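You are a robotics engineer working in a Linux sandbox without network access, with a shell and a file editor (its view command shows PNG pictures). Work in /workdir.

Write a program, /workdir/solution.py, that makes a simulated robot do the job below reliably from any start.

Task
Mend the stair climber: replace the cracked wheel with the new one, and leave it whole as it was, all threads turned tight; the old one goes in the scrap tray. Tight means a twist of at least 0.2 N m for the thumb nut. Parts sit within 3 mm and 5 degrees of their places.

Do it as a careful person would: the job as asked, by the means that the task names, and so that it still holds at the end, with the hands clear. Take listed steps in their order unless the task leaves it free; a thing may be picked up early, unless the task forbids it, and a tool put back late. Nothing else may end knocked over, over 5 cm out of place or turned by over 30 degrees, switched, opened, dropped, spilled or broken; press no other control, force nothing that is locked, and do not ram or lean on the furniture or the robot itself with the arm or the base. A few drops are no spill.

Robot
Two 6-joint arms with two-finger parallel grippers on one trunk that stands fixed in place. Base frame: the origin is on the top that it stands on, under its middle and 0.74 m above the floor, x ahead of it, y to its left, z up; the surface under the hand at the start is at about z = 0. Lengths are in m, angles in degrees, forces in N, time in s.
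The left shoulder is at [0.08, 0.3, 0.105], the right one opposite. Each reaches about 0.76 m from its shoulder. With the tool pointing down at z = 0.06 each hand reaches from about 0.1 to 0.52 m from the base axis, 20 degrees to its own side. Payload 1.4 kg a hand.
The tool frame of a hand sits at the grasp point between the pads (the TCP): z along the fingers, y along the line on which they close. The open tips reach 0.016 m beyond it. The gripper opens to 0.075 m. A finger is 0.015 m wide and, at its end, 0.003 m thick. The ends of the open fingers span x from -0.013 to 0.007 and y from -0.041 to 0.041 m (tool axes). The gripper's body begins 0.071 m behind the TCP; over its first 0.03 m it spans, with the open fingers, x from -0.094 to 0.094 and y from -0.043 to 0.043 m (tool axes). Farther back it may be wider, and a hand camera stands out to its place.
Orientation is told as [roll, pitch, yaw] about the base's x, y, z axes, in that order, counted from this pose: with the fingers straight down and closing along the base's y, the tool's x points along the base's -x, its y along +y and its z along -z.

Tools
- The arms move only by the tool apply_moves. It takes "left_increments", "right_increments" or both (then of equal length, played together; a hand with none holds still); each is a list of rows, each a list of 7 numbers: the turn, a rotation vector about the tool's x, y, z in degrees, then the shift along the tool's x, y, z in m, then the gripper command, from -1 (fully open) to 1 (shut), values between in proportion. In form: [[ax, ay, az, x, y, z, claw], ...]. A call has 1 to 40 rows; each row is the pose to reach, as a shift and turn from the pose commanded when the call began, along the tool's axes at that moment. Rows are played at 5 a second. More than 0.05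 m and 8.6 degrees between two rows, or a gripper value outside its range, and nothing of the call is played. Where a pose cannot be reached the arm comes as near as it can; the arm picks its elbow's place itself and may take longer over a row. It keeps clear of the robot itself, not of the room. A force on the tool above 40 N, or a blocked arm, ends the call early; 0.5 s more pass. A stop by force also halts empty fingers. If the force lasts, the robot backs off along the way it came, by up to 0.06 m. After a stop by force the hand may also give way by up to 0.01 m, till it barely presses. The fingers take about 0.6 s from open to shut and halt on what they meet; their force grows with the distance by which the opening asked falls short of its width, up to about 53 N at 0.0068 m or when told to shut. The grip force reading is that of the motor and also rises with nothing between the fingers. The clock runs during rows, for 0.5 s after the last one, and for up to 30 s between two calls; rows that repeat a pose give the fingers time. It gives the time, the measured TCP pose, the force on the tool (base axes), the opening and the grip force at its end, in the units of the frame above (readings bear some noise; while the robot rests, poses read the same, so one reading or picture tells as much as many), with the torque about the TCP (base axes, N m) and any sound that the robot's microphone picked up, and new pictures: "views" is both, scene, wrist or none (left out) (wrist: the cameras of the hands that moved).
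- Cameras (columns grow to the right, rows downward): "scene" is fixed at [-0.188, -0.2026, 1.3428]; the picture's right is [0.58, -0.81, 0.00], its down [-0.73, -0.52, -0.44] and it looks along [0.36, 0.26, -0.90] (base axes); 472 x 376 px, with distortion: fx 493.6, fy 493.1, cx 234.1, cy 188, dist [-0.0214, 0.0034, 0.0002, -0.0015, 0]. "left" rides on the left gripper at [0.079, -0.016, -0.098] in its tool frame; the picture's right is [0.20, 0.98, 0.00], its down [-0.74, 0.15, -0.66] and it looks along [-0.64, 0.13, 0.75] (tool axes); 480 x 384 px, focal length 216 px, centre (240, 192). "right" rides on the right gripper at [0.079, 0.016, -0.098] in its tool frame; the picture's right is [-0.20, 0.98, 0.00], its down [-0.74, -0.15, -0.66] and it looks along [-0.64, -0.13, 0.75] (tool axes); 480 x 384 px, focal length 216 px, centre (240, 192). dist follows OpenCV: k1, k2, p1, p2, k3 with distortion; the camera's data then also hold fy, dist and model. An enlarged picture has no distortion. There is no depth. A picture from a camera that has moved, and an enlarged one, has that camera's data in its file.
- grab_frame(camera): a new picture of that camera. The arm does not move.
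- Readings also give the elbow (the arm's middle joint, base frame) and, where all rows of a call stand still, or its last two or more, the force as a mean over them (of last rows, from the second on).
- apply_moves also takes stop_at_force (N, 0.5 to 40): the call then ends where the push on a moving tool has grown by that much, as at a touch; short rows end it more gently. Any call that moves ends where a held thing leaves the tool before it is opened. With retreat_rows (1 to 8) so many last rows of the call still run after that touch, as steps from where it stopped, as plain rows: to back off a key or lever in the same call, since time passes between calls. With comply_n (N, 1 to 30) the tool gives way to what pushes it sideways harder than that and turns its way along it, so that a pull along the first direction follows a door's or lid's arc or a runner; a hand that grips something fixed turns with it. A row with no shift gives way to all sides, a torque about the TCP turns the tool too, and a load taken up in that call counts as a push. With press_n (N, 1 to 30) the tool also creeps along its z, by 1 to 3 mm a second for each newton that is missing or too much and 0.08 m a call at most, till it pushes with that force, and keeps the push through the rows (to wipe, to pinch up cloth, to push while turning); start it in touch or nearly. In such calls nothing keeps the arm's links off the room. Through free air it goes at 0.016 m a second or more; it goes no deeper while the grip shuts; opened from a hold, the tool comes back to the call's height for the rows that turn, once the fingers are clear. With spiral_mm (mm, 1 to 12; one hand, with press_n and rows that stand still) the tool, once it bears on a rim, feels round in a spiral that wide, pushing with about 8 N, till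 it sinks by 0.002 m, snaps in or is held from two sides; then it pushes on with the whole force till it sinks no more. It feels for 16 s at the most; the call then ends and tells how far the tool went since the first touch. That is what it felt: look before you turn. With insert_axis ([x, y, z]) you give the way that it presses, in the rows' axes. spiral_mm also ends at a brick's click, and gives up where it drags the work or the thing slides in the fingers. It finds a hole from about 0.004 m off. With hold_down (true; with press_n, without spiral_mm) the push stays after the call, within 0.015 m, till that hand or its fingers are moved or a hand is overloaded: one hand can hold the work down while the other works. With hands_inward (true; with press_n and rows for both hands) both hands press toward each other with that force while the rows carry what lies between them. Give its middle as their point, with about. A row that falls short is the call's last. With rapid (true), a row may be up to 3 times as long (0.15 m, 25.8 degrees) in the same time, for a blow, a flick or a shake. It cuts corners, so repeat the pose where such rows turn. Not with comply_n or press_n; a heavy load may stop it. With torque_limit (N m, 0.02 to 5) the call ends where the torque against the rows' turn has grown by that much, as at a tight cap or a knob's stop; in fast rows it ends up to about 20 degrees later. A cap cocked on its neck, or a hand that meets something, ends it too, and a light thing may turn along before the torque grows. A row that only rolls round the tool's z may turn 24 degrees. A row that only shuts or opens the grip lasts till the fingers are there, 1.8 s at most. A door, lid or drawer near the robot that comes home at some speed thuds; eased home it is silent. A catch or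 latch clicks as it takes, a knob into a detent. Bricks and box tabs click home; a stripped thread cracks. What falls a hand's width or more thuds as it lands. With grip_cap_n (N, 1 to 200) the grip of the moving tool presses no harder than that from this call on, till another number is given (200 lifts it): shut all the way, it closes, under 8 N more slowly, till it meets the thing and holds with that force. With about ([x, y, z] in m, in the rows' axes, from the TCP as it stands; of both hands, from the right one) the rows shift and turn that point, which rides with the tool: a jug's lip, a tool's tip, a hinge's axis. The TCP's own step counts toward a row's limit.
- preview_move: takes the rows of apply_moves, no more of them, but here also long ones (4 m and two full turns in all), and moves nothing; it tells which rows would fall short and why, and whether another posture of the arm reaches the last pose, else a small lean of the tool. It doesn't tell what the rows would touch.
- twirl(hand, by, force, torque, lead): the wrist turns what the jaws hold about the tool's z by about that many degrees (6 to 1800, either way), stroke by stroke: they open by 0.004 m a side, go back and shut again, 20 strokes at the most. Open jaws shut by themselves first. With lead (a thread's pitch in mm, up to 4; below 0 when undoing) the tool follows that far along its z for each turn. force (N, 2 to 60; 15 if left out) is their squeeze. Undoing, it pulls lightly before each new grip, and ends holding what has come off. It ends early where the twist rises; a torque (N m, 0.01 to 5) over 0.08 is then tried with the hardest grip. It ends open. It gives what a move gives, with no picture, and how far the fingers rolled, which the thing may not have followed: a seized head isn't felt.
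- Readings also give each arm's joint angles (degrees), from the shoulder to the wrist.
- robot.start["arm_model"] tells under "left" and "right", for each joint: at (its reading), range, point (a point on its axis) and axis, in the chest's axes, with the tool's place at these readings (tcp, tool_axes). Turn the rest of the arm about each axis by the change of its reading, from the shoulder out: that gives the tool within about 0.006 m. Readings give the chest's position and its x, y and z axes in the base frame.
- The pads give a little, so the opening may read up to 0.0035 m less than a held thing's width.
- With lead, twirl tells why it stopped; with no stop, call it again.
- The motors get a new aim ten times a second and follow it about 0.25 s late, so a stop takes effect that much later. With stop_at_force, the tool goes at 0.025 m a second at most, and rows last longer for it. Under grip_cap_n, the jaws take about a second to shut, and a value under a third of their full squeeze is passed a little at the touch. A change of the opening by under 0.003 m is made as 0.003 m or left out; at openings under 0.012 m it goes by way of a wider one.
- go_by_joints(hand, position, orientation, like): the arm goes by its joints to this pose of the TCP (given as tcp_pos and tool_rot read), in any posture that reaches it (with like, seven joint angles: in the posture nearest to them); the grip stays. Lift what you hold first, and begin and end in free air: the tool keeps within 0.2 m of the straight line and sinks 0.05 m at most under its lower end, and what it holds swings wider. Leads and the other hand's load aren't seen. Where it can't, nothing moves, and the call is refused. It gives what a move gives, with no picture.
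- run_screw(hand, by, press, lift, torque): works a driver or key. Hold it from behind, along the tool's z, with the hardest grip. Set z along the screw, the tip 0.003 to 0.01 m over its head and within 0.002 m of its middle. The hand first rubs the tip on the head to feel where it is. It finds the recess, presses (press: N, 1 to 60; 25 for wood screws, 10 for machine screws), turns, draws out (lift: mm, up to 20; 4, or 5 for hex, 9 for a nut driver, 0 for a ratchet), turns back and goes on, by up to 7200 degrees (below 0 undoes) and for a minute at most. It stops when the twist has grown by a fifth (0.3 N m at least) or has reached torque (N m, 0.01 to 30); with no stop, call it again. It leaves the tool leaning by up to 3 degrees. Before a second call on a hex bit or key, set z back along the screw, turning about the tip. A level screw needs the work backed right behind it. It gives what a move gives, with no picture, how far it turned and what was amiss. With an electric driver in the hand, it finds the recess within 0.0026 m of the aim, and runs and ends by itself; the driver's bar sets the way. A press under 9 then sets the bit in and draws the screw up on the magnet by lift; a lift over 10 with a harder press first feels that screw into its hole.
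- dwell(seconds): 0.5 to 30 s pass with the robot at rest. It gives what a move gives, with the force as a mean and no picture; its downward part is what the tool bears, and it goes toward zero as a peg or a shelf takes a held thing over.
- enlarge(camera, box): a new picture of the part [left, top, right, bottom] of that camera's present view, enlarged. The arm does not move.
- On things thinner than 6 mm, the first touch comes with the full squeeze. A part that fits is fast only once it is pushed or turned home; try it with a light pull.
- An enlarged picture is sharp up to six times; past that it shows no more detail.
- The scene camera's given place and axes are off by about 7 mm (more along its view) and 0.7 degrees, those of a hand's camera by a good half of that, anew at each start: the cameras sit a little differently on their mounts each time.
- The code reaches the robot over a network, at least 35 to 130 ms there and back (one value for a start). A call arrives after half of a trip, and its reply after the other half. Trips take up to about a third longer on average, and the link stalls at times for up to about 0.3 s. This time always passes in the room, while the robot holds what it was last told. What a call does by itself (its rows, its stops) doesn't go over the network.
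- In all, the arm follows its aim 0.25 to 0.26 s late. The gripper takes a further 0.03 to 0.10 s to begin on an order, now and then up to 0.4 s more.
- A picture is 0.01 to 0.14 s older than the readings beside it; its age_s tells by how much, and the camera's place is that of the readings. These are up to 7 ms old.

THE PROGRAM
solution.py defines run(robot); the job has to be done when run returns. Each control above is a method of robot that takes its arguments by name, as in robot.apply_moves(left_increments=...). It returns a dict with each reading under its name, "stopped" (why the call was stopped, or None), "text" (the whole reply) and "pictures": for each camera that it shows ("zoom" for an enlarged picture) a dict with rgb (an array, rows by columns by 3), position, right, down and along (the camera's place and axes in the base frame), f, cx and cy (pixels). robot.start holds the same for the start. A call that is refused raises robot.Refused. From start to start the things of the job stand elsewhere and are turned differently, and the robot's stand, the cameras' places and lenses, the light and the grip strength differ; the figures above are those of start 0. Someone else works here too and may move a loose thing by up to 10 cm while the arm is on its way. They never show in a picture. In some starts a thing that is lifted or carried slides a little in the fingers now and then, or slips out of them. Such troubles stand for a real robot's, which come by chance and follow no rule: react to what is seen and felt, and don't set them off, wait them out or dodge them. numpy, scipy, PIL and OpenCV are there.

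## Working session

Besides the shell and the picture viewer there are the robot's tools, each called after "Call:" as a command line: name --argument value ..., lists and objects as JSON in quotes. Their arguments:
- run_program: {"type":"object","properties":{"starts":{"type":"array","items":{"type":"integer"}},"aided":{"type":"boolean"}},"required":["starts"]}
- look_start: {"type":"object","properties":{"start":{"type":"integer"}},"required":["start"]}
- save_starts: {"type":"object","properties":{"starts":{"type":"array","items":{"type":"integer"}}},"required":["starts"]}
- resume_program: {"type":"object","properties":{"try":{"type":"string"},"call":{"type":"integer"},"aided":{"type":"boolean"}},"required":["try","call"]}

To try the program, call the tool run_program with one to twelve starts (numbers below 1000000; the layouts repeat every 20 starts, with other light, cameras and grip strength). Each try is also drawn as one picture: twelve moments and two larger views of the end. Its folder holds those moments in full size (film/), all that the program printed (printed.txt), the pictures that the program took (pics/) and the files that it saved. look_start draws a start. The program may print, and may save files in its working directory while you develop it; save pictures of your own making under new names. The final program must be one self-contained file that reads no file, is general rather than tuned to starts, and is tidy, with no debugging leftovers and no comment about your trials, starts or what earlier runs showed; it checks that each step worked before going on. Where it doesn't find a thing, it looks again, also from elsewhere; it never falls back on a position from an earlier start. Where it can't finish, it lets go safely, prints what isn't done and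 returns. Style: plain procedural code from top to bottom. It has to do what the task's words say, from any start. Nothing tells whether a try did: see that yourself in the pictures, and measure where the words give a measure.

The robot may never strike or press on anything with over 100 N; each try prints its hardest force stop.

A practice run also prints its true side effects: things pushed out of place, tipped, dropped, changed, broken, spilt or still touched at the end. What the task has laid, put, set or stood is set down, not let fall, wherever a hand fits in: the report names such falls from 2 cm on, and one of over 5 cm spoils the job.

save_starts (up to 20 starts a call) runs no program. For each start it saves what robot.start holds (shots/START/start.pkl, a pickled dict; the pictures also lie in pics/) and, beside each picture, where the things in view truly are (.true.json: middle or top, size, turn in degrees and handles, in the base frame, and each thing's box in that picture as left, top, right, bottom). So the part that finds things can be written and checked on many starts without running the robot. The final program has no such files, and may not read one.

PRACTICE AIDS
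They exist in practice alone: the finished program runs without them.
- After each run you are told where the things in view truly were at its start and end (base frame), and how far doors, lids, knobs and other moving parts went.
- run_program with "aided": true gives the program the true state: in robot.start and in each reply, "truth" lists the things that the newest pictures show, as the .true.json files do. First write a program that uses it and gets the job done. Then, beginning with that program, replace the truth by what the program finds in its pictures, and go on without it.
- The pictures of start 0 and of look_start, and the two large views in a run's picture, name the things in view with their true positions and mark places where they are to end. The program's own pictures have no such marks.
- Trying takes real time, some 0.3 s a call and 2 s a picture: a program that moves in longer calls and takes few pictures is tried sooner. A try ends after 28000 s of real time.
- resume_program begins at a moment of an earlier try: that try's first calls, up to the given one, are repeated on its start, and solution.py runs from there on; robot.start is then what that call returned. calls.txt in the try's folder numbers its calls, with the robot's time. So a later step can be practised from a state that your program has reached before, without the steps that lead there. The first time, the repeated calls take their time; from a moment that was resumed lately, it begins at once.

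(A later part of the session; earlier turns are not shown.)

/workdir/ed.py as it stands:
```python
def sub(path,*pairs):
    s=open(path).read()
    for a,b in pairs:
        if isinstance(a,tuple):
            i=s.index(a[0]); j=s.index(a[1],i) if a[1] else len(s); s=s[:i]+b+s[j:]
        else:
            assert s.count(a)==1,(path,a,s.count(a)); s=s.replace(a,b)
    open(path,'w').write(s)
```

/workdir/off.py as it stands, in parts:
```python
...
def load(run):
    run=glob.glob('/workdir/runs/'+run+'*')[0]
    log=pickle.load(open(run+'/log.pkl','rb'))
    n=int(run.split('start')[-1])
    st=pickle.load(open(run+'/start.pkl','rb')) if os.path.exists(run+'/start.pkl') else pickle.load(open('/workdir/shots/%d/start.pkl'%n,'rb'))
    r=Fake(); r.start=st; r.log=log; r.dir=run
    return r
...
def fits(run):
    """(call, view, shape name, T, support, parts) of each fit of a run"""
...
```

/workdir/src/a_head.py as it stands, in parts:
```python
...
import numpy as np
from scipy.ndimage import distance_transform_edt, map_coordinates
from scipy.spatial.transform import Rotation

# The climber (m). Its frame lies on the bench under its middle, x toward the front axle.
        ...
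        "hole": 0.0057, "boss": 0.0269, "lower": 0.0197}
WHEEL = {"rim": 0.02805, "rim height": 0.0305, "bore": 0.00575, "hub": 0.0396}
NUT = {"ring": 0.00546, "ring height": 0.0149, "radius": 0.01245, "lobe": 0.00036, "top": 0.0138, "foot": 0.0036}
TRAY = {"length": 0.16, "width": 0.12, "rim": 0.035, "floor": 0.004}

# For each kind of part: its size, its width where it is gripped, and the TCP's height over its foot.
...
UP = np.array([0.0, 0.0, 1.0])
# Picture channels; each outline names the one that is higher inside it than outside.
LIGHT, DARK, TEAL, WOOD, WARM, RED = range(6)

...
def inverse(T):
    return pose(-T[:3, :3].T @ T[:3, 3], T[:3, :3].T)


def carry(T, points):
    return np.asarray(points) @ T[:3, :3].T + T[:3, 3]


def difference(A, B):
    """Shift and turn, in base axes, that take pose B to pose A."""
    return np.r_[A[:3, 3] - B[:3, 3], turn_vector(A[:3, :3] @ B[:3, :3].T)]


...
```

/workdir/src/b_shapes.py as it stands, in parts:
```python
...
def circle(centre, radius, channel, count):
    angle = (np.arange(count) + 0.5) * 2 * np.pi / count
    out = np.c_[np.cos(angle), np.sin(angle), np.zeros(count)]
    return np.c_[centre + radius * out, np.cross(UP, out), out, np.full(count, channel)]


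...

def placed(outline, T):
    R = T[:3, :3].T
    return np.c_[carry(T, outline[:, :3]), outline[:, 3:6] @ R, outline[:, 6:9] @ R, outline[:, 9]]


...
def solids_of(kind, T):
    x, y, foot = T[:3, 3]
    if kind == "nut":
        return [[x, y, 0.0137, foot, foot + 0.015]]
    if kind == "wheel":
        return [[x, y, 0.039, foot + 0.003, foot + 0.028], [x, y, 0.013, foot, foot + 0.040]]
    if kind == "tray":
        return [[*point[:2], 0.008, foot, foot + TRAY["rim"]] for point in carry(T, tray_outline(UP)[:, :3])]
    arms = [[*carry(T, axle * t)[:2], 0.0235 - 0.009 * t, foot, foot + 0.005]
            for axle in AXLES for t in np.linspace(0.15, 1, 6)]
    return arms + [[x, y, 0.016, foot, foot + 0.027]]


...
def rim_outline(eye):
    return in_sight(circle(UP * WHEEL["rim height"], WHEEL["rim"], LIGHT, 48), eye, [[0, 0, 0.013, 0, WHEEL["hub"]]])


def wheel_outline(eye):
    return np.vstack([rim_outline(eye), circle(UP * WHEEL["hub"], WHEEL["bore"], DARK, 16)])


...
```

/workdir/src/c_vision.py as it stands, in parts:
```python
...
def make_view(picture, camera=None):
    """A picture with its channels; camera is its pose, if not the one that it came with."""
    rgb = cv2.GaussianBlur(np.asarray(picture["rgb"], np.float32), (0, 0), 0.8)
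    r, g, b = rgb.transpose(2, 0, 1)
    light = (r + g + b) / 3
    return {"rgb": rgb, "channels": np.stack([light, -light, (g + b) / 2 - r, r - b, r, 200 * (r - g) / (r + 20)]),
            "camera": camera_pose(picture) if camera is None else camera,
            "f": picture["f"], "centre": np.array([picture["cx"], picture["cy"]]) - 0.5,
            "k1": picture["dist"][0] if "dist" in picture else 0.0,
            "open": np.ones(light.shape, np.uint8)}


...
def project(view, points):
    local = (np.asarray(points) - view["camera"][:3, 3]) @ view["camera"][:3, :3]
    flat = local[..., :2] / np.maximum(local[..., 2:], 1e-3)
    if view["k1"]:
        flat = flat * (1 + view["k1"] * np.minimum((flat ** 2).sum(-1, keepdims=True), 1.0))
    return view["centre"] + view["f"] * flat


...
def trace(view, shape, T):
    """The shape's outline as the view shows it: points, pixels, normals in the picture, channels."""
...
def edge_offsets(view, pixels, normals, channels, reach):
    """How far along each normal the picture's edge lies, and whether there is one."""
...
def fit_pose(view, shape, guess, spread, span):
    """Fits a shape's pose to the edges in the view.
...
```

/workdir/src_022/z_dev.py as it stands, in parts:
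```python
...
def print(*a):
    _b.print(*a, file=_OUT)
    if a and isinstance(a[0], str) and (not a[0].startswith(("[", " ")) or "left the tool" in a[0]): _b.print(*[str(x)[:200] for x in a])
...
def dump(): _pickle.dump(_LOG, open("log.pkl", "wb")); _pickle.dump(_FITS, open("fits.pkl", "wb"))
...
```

Call:
run_program --starts '[13]' --aided true

```text
start 13: the program ran to its end; ended at 11 s after 90 calls; force stops 0; side effects: none; picture: runs/024_start13/film.png
truly, at the start (base frame, m): wheel middle [0.396, -0.007, 0.02], turned -1.0 degrees; wheel middle [0.268, 0.07, 0.045], turned -45.0 degrees; wheel middle [0.178, 0.046, 0.045], turned -45.0 degrees; star plate middle [0.239, 0.041, 0.08], turned -45.0 degrees; thumb nut middle [0.268, 0.07, 0.078], turned -45.0 degrees; thumb nut middle [0.178, 0.046, 0.078], turned -45.0 degrees; thumb nut middle [0.244, -0.02, 0.078], turned -45.0 degrees; cracked wheel middle [0.244, -0.02, 0.045], turned -45.0 degrees; scrap tray top [0.463, -0.209, 0.004], turned -45.0 degrees; scrap tray middle [0.463, -0.209, 0.018], turned -45.0 degrees; stock carton middle [0.594, -0.403, 0.025], turned -46.0 degrees; stock carton middle [0.064, 0.665, 0.025], turned -44.0 degrees; stock carton middle [-0.071, 0.53, 0.025], turned -46.0 degrees; stock carton middle [0.728, -0.269, 0.025], turned -44.0 degrees; leaflet middle [0.487, 0.179, 0.133], turned -52.0 degrees
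truly, at the end (base frame, m): wheel middle [0.396, -0.007, 0.02], turned -1.0 degrees; wheel middle [0.268, 0.07, 0.045], turned -45.0 degrees; wheel middle [0.178, 0.046, 0.045], turned -45.0 degrees; star plate middle [0.239, 0.041, 0.08], turned -45.0 degrees; thumb nut middle [0.268, 0.07, 0.078], turned -45.0 degrees; thumb nut middle [0.178, 0.046, 0.078], turned -45.0 degrees; thumb nut middle [0.244, -0.02, 0.078], turned -45.0 degrees; cracked wheel middle [0.244, -0.02, 0.045], turned -45.0 degrees; scrap tray top [0.463, -0.209, 0.004], turned -45.0 degrees; scrap tray middle [0.463, -0.209, 0.018], turned -45.0 degrees; stock carton middle [0.594, -0.403, 0.025], turned -46.0 degrees; stock carton middle [0.064, 0.665, 0.025], turned -44.0 degrees; stock carton middle [-0.071, 0.53, 0.025], turned -46.0 degrees; stock carton middle [0.728, -0.269, 0.025], turned -44.0 degrees; leaflet middle [0.487, 0.179, 0.133], turned -52.0 degrees
```

```bash
cd /workdir && python3 - <<'E'
import pickle,collections
o=pickle.load(open('runs/024_start13/map.pkl','rb'))
for i in range(0,len(o),9): print(o[i][:2],' '.join('%5s%s'%(e[3],'b' if 'body' in e[4] else 'j' if 'joint' in e[4] else '?') for e in o[i:i+9]))
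print(collections.Counter(e[4] for e in o))
E
```

```text
(0.02, -45)    -1?    -1?    -1?    -1?  0.26j  0.26j  0.25j  0.08b  0.09b
(0.02, -20)  0.21j  0.14b  0.11b   0.1b  0.09b  0.07b   0.1b  0.05b  0.07b
(0.02, 0)  0.17j  0.12b  0.13b   0.1b   0.1b  0.08b   0.1b  0.08b  0.05b
(0.02, 20)  0.16j  0.12b  0.14b  0.11b   0.1b   0.1b  0.08b   0.1b  0.08b
(0.02, 45)  0.21b  0.14b  0.12b  0.14b  0.11b   0.1b   0.1b  0.08b   0.1b
(0.13, -45)    -1j  0.26?    -1?    -1?    -1?    -1?  0.26?  0.26j  0.26j
(0.13, -20)  0.21j  0.08b  0.26j  0.26j  0.26j  0.26j  0.26j  0.04b  None?
(0.13, 0)  0.17j  0.07b  0.09b  0.06b  0.05b  0.04b  None?  0.06b  None?
(0.13, 20)  0.16j  0.07b  0.08b  0.07b  0.05b  0.05b  None?  0.07b  0.04b
(0.13, 45)  0.17j   0.1b  0.08b   0.1b  0.07b  0.05b  0.05b  0.06b  0.08b
Counter({"the arm would meet the robot's body": 58, 'joint 4 at its end (1 is at the shoulder)': 12, 'the arm would meet the other arm': 9, 'joint 6 at its end (1 is at the shoulder)': 6, '': 4, "the arm can't take that pose from this posture": 1})
```

```bash
cd /workdir && cat > t.py <<'E'
from off import *
ims=[]
for n,get,name,T,s,parts in fits('023_start127'):
    if name=='wheel_outline':
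        print(n,round(s,2),T[:3,3]*1000); 
        ims.append(np.clip(get()['rgb'],0,255).astype(np.uint8)[...,::-1])
sel=[ims[i] for i in (0,2,3,5,7,len(ims)-1)]
sel=[cv2.resize(i,(480,384)) for i in sel]
cv2.imwrite('m.png',np.vstack([np.hstack(sel[:3]),np.hstack(sel[3:])]))
E
python3 t.py
```

```text
177 0.87 [ 241.74 -136.43   83.08]
180 0.83 [ 277.65 -423.05   58.74]
185 0.85 [ 270.23 -423.34    4.17]
188 0.97 [ 333.04 -245.67   -0.5 ]
191 0.87 [ 332.59 -246.77   -0.46]
193 0.8 [ 333.34 -248.13   -0.69]
197 0.89 [ 332.8  -246.41   -0.79]
199 0.81 [ 333.05 -247.41   -0.54]
202 0.8 [ 330.16 -248.25    9.4 ]
205 0.78 [ 242.72 -134.49   85.17]
213 0.71 [ 242.58 -134.94   24.59]
```

View /workdir/m.png

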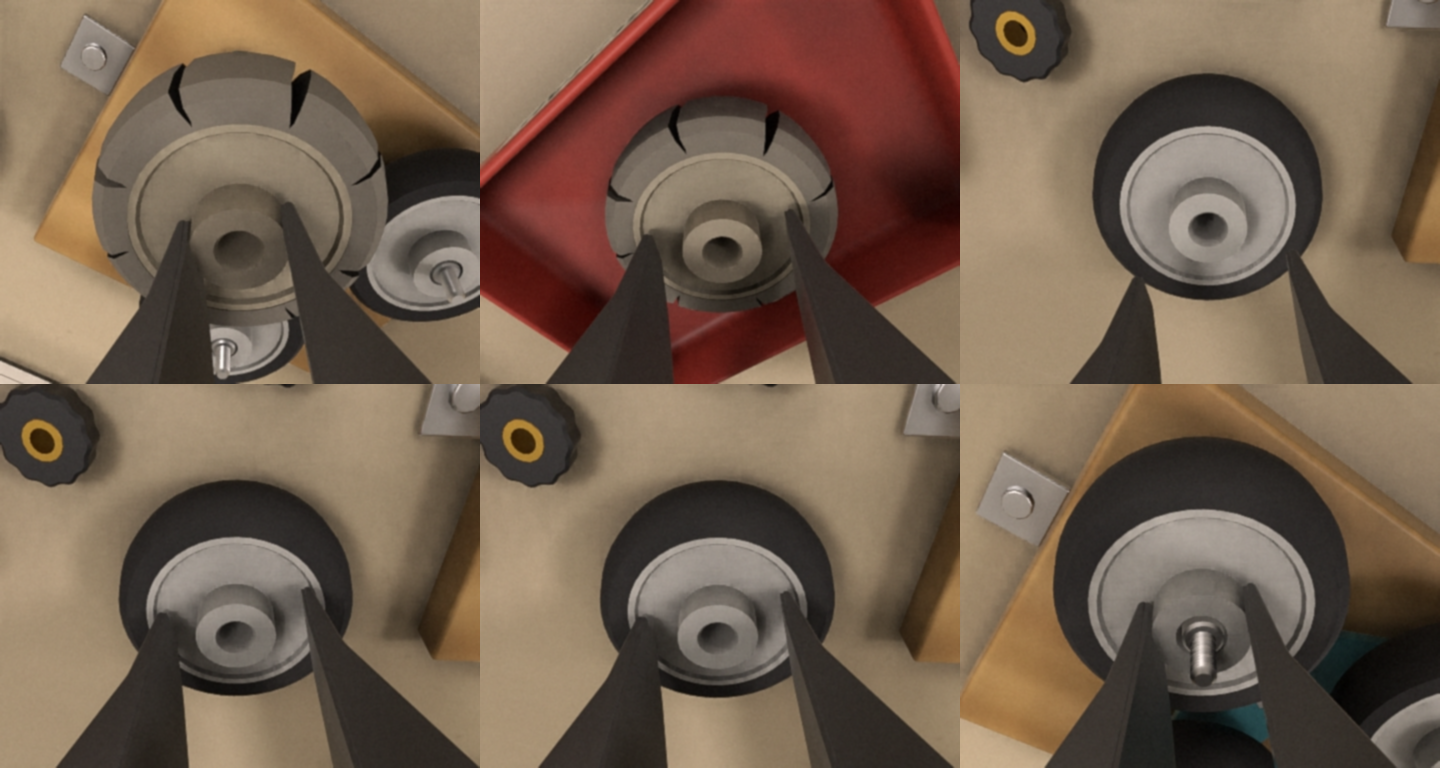

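```bash
cd /workdir && cat > t.py <<'E'
from ed import sub
sub('src/a_head.py',
('LIGHT, DARK, TEAL, WOOD, WARM, RED = range(6)','LIGHT, DARK, TEAL, WOOD, WARM, RED, GREY = range(7)'),
('import distance_transform_edt, map_coordinates\n','import distance_transform_edt, map_coordinates\nfrom scipy.spatial import ConvexHull\n'))
sub('src/c_vision.py',('200 * (r - g) / (r + 20)])','200 * (r - g) / (r + 20), b - r])'))
sub('src/b_shapes.py',('def placed(','''def silhouette(profile, eye, channel, count):
    """The outline of the convex body that a profile of (radius, height) sweeps round the z axis."""
    points = np.vstack([circle(UP * height, radius, 0, 48)[:, :3] for radius, height in profile])
    middle = points.mean(0)
    axes = np.linalg.svd([middle - eye])[2]
    local = (points - eye) @ axes.T
    flat = local[:, 1:] / np.abs(local[:, :1])
    ring = ConvexHull(flat).vertices
    ring = np.r_[ring, ring[0]]
    run = np.r_[0, np.cumsum(np.linalg.norm(np.diff(flat[ring], axis=0), axis=1))]
    stations = (np.arange(count) + 0.5) * run[-1] / count
    before, at, after = (np.column_stack([np.interp(stations + shift * run[-1], run, points[ring, k], period=run[-1])
                                          for k in range(3)]) for shift in (-0.01, 0, 0.01))
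    along = (after - before) / np.linalg.norm(after - before, axis=1, keepdims=True)
    return np.c_[at, along, (at - middle) / np.linalg.norm(at - middle, axis=1, keepdims=True), np.full(count, channel)]


def placed('''))
E
python3 t.py; cat > t2.py <<'E'
from off import *
from scipy.optimize import least_squares
data=[]
for run in ('023_start127','023_start125','023_start128','023_start120','023_start134','022_start101','022_start112','022_start116'):
    for n,get,name,T,s,parts in fits(run):
        if name=='wheel_outline' and s>0.75:
            cracked=[p for p in parts if p[0]=='cracked wheel'][0][1]!='tray'
            data.append((get(),T,cracked))
print(len(data))
pickle.dump([(dict(v,channels=None,rgb=v['rgb'].astype(np.float16)),T,c) for v,T,c in data[::3]],open('/tmp/wd.pkl','wb'))
def prof(p):
    t=np.radians(np.linspace(-75,75,7)); e=p[4]
    return np.c_[p[0]-p[1]+p[1]*np.cos(t)**e, p[2]+p[3]*np.sign(t)*abs(np.sin(t))**e]
for cr in (False,True):
    p=np.array([0.038,0.010,0.015,0.015,1.0])
    for it,w in enumerate((0.003,0.002,0.0012,0.001)):
        A=[];b=[]
        for v,T,c in data:
            if c!=cr: continue
            sh=lambda p:(lambda eye: silhouette(prof(p),eye,GREY,48))
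            pts,px,nm,ch=trace(v,sh(p),T); dep=np.median((pts-v['camera'][:3,3])@v['camera'][:3,2]); k=v['f']/dep
            off,ok=edge_offsets(v,px,nm,ch,max(2,int(w*k)))
            J=[]
            for i in range(5):
                d=np.zeros(5); d[i]=[3e-4]*4+[0.05] and ([3e-4]*4+[0.05])[i]
                q=project(v,carry(T,silhouette(prof(p+d),carry(inverse(T),v['camera'][:3,3]),GREY,400)[:,:3]))
                j=np.linalg.norm(q[None]-px[:,None],axis=-1).argmin(1)
                J.append(((q[j]-px)*nm).sum(1)/k/d[i])
            A.append(np.array(J).T[ok]); b.append(off[ok]/k)
        A=np.vstack(A); b=np.concatenate(b)
        r=least_squares(lambda x:np.r_[A@x-b,x[:4]*0.3,x[4]*0.002],np.zeros(5),loss='soft_l1',f_scale=0.0003); p=p+r.x
        print(cr,(p*[1000,1000,1000,1000,1]).round(2),len(b),np.percentile(abs(A@r.x-b),[50,80])*1000)
    print(prof(p)*1000)
E
python3 t2.py
```

```text
71
False [37.99 11.37 19.71 12.5   0.64] 1814 [0.15 0.29]
False [37.97 13.37 19.85 12.19  0.58] 2050 [0.1  0.21]
False [37.97 14.65 19.86 12.31  0.57] 1876 [0.08 0.2 ]
False [37.99 15.65 19.85 12.51  0.57] 1897 [0.07 0.18]
[[29.6   7.58]
 [34.51  9.09]
 [37.14 12.18]
 [37.99 19.85]
 [37.14 27.52]
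 [34.51 30.6 ]
 [29.6  32.12]]
True [38.24 10.81 19.72 12.51  0.69] 431 [0.14 0.33]
True [38.21 13.07 20.07 11.89  0.55] 490 [0.1  0.22]
True [38.24 15.15 20.1  11.79  0.53] 456 [0.08 0.15]
True [38.24 16.26 20.06 12.05  0.53] 459 [0.07 0.14]
[[29.91  8.23]
 [34.84  9.6 ]
 [37.41 12.44]
 [38.24 20.06]
 [37.41 27.68]
 [34.84 30.52]
 [29.91 31.89]]
```

```bash
cd /workdir && cat > t.py <<'E'
from ed import sub
sub('src/a_head.py',
('''"bore": 0.00575, "hub": 0.0396}
''','''"bore": 0.00575, "hub": 0.0396}
TYRE = [(radius, 0.02 + side * height) for radius, height in ((0.038, 0.004), (0.0372, 0.0077), (0.0346, 0.0108))
        for side in (-1, 1)]
'''))
sub('src/b_shapes.py',
('''    return np.vstack([rim_outline(eye), circle(UP * WHEEL["hub"], WHEEL["bore"], DARK, 16)])''',
'''    return np.vstack([rim_outline(eye), circle(UP * WHEEL["hub"], WHEEL["bore"], DARK, 16), silhouette(TYRE, eye, GREY, 40)])'''),
('[x, y, 0.039, foot + 0.003, foot + 0.028]','[x, y, 0.039, foot + 0.008, foot + 0.030]'))
E
python3 t.py; cat > t2.py <<'E'
from off import *
import time
for run in ('023_start127','023_start120','022_start116'):
    for n,get,name,T,s,parts in fits(run):
        if name=='wheel_outline':
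            v=get(); t=time.time(); T2,s2=fit_pose(v,wheel_outline,T,[0.003]*3+[1.5,1.5,0.1],0.006)
            d=difference(T2,T); print(run[-3:],n,round(s,2),round(s2,2),d[:3]*1000,np.degrees(d[3:5]),round(time.time()-t,3))
E
python3 t2.py
```

```text
127 177 0.87 0.69 [-0.2  -0.12  0.17] [-0.1   0.17] 0.029
127 180 0.83 0.69 [-0.13  0.21  0.15] [0.23 0.08] 0.024
127 185 0.85 0.81 [-0.12  0.09  0.17] [0.03 0.11] 0.03
127 188 0.97 0.84 [ 0.25 -0.03 -0.39] [-0.05 -0.13] 0.027
127 191 0.87 0.81 [ 0.44 -0.11 -0.54] [-0.21 -0.33] 0.021
127 193 0.8 0.78 [ 0.32  0.05 -0.43] [ 0.05 -0.19] 0.022
127 197 0.89 0.81 [ 0.38 -0.08 -0.48] [-0.15 -0.27] 0.023
127 199 0.81 0.8 [ 0.44 -0.   -0.51] [ 0.02 -0.3 ] 0.022
127 202 0.8 0.72 [ 0.1  -0.02 -0.27] [-0.02  0.01] 0.023
127 205 0.78 0.7 [ 0.06  0.06 -0.13] [ 0.04 -0.02] 0.023
127 213 0.71 0.65 [ 0.05  0.06 -0.08] [ 0.06 -0.04] 0.023
120 178 0.83 0.66 [-0.16  0.01  0.11] [-0.01  0.17] 0.025
120 181 0.79 0.69 [0.14 0.08 0.12] [ 0.03 -0.16] 0.023
120 186 0.82 0.79 [ 0.1  -0.02  0.12] [-0.12 -0.13] 0.021
120 190 0.95 0.84 [ 0.1  -0.09 -0.21] [-0.01 -0.09] 0.021
120 193 0.91 0.85 [ 0.18 -0.21 -0.38] [-0.12 -0.09] 0.02
120 195 0.8 0.82 [ 0.07 -0.05 -0.15] [ 0.02 -0.08] 0.019
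120 199 0.89 0.82 [ 0.17 -0.14 -0.32] [-0.04 -0.1 ] 0.02
120 201 0.88 0.76 [ 0.14 -0.15 -0.29] [-0.06 -0.07] 0.02
120 204 0.85 0.79 [ 0.02  0.01 -0.09] [ 0.06 -0.02] 0.022
120 207 0.81 0.66 [ 0.1   0.03 -0.14] [ 0.09 -0.07] 0.022
120 219 0.71 0.6 [-0.04  0.14 -0.01] [0.25 0.05] 0.022
116 195 0.83 0.66 [-0.31 -0.11  0.28] [-0.14  0.28] 0.022
116 200 0.87 0.74 [-0.2   0.19  0.28] [0.13 0.18] 0.021
116 205 0.89 0.8 [-0.15  0.1   0.22] [0.01 0.13] 0.022
116 208 0.87 0.88 [ 0.29 -0.15 -0.37] [-0.2  -0.25] 0.023
116 210 0.91 0.92 [ 0.19 -0.07 -0.26] [-0.06 -0.13] 0.023
116 212 0.92 0.8 [ 0.36 -0.06 -0.45] [-0.01 -0.28] 0.021
116 215 0.81 0.79 [ 0.    0.04 -0.03] [ 0.07 -0.  ] 0.023
116 218 0.77 0.71 [-0.    0.03 -0.03] [0.04 0.  ] 0.022
116 227 0.73 0.71 [-0.07  0.05 -0.03] [0.11 0.12] 0.023
```

```bash
cd /workdir && cat >> off.py <<'E'
def marked(view,shape,T,size=(640,512)):
    pts,px,nm,ch=trace(view,shape,T)
    reach=int(np.clip(round(0.0005*view['f']/np.median((pts-view['camera'][:3,3])@view['camera'][:3,2])),2,200))
    off,ok=edge_offsets(view,px,nm,ch,reach)
    im=np.clip(view['rgb'],0,255).astype(np.uint8)[...,::-1].copy(); im[view['open']==0]=im[view['open']==0]//2+np.array([60,0,60],np.uint8)
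    k=size[0]/im.shape[1]; im=cv2.resize(im,size,interpolation=cv2.INTER_CUBIC)
    for p,o,g in zip(px,off,ok): cv2.circle(im,tuple(np.round((p*k+(k-1)/2)*8).astype(int).tolist()),14,(0,255,0) if g and abs(o)<reach/2 else (0,255,255) if g else (0,0,255),-1,cv2.LINE_AA,3)
    return im
def sheet(ims,cols,name='/workdir/m.png'):
    ims=list(ims)+[np.zeros_like(ims[0])]*(-len(ims)%cols)
    cv2.imwrite(name,np.vstack([np.hstack(ims[i:i+cols]) for i in range(0,len(ims),cols)]))
E
cat > t2.py <<'E'
from off import *
ims=[]
for n,get,name,T,s,parts in fits('023_start127'):
    if n in (177,185,188,205):
        v=get(); T2,s2=fit_pose(v,wheel_outline,T,[0.003]*3+[1.5,1.5,0.1],0.006); ims.append(marked(v,wheel_outline,T2))
sheet(ims,2)
E
python3 t2.py
```

```text
(no output)
```

View /workdir/m.png

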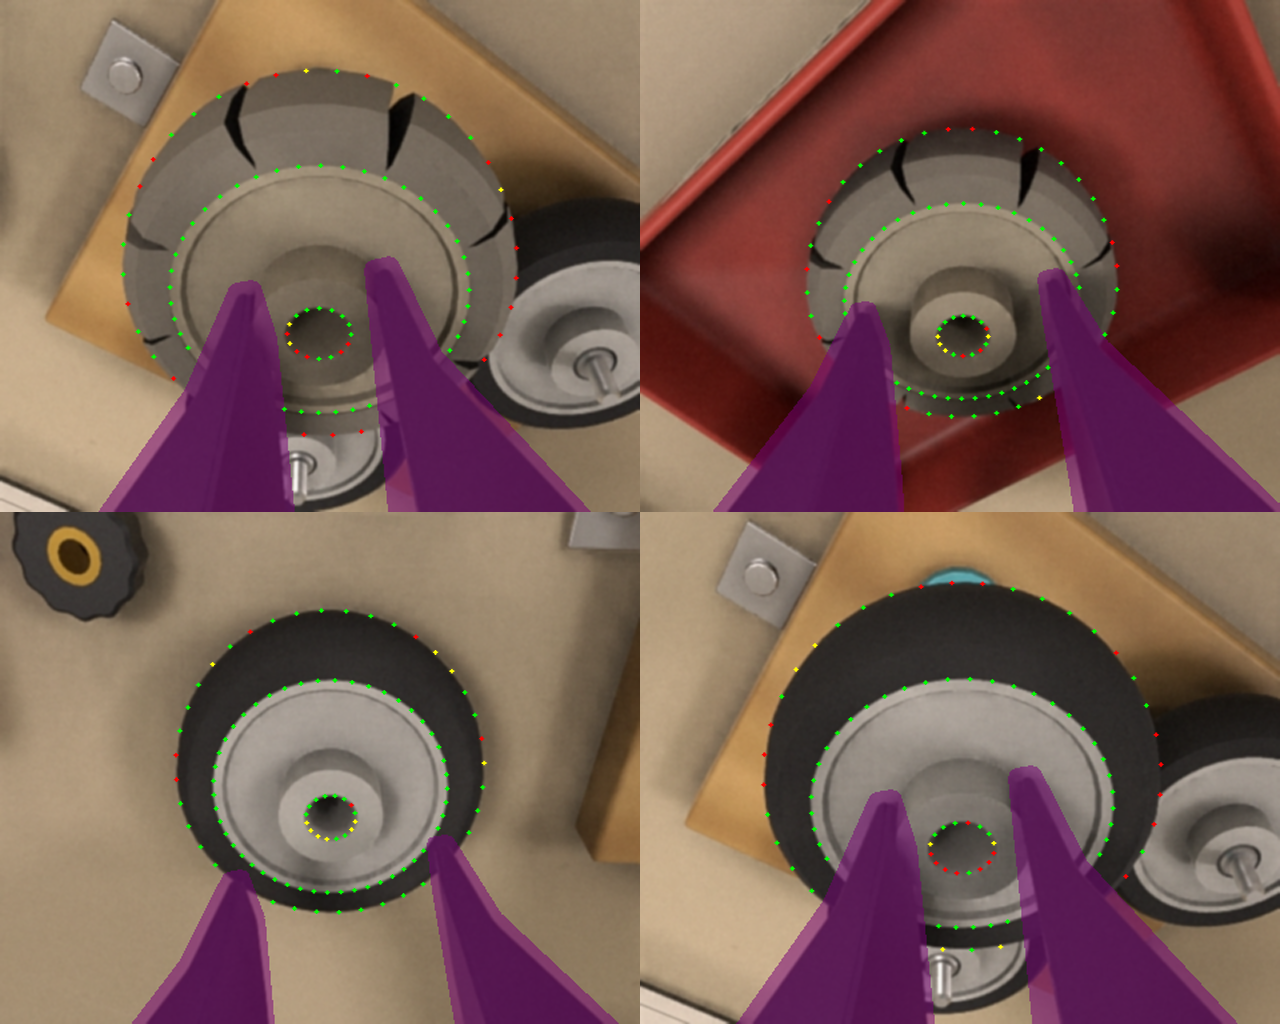

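```bash
cd /workdir && sed -i 's|200 \* (r - g) / (r + 20), b - r\])|200 * (r - g) / (r + 20), b - 1.7 * r])|' src/c_vision.py && cat > t2.py <<'E'
from off import *
R=[]
for run in ('023_start127','023_start120','022_start116','022_start103'):
    for n,get,name,T,s,parts in fits(run):
        if name=='wheel_outline':
            v=get(); T2,s2=fit_pose(v,wheel_outline,T,[0.003]*3+[1.5,1.5,0.1],0.006)
            d=difference(T2,T); R.append([s,s2,*(d[:3]*1000),*np.degrees(d[3:5])])
R=np.array(R); print(R.mean(0),R.min(0),R.max(0),sep='\n')
# nut pictures of start 11
import glob
print(sorted(glob.glob('runs/020_start11/fit_*'),key=lambda f:int(f.split('_')[-1][:-4]))[-45:-20:4])
E
python3 t2.py; grep -n "thumb nut.*, 9[0-9])\|thumb nut.*, 8[0-9])" runs/020_start11/*.txt | head -3 | cut -c1-260
```

```text
[ 0.84  0.76  0.05  0.01 -0.08  0.01 -0.03]
[ 0.71  0.62 -0.21 -0.16 -0.5  -0.2  -0.28]
[0.97 0.9  0.39 0.23 0.31 0.24 0.2 ]
['runs/020_start11/fit_201_68.jpg', 'runs/020_start11/fit_214_72.jpg', 'runs/020_start11/fit_223_76.jpg', 'runs/020_start11/fit_232_80.jpg', 'runs/020_start11/fit_244_84.jpg', 'runs/020_start11/fit_256_88.jpg', 'runs/020_start11/fit_264_92.jpg']
runs/020_start11/printed.txt:413:[302 t905]   see nut False | tcp [ 289.15 -293.24   20.9 ] yaw 1.7 lean 1.0 w 42.5 F [0.0, -0.3, 1.0] Mz 0.04 TRUE [('thumb nut', (0.284, -0.283, 0.013), 178.0, 90)]
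```

```bash
cd /workdir && cat > t2.py <<'E'
import glob,cv2,numpy as np,os
fs=sorted(glob.glob('runs/020_start11/pics/*zoom*.png'),key=lambda f:int(os.path.basename(f).split('_')[0]))
import pickle
log=pickle.load(open('runs/020_start11/log.pkl','rb')); calls=[n for n,(name,_,_) in enumerate(log,1) if name=='enlarge']
sel=[f for f,c in zip(fs,calls) if 300<=c<=330][:6]
ims=[cv2.resize(cv2.imread(f),(480,384)) for f in sel]
ims+=[ims[0]*0]*(6-len(ims))
cv2.imwrite('m.png',np.vstack([np.hstack(ims[:3]),np.hstack(ims[3:])]))
E
python3 t2.py
```

```text
(no output)
```

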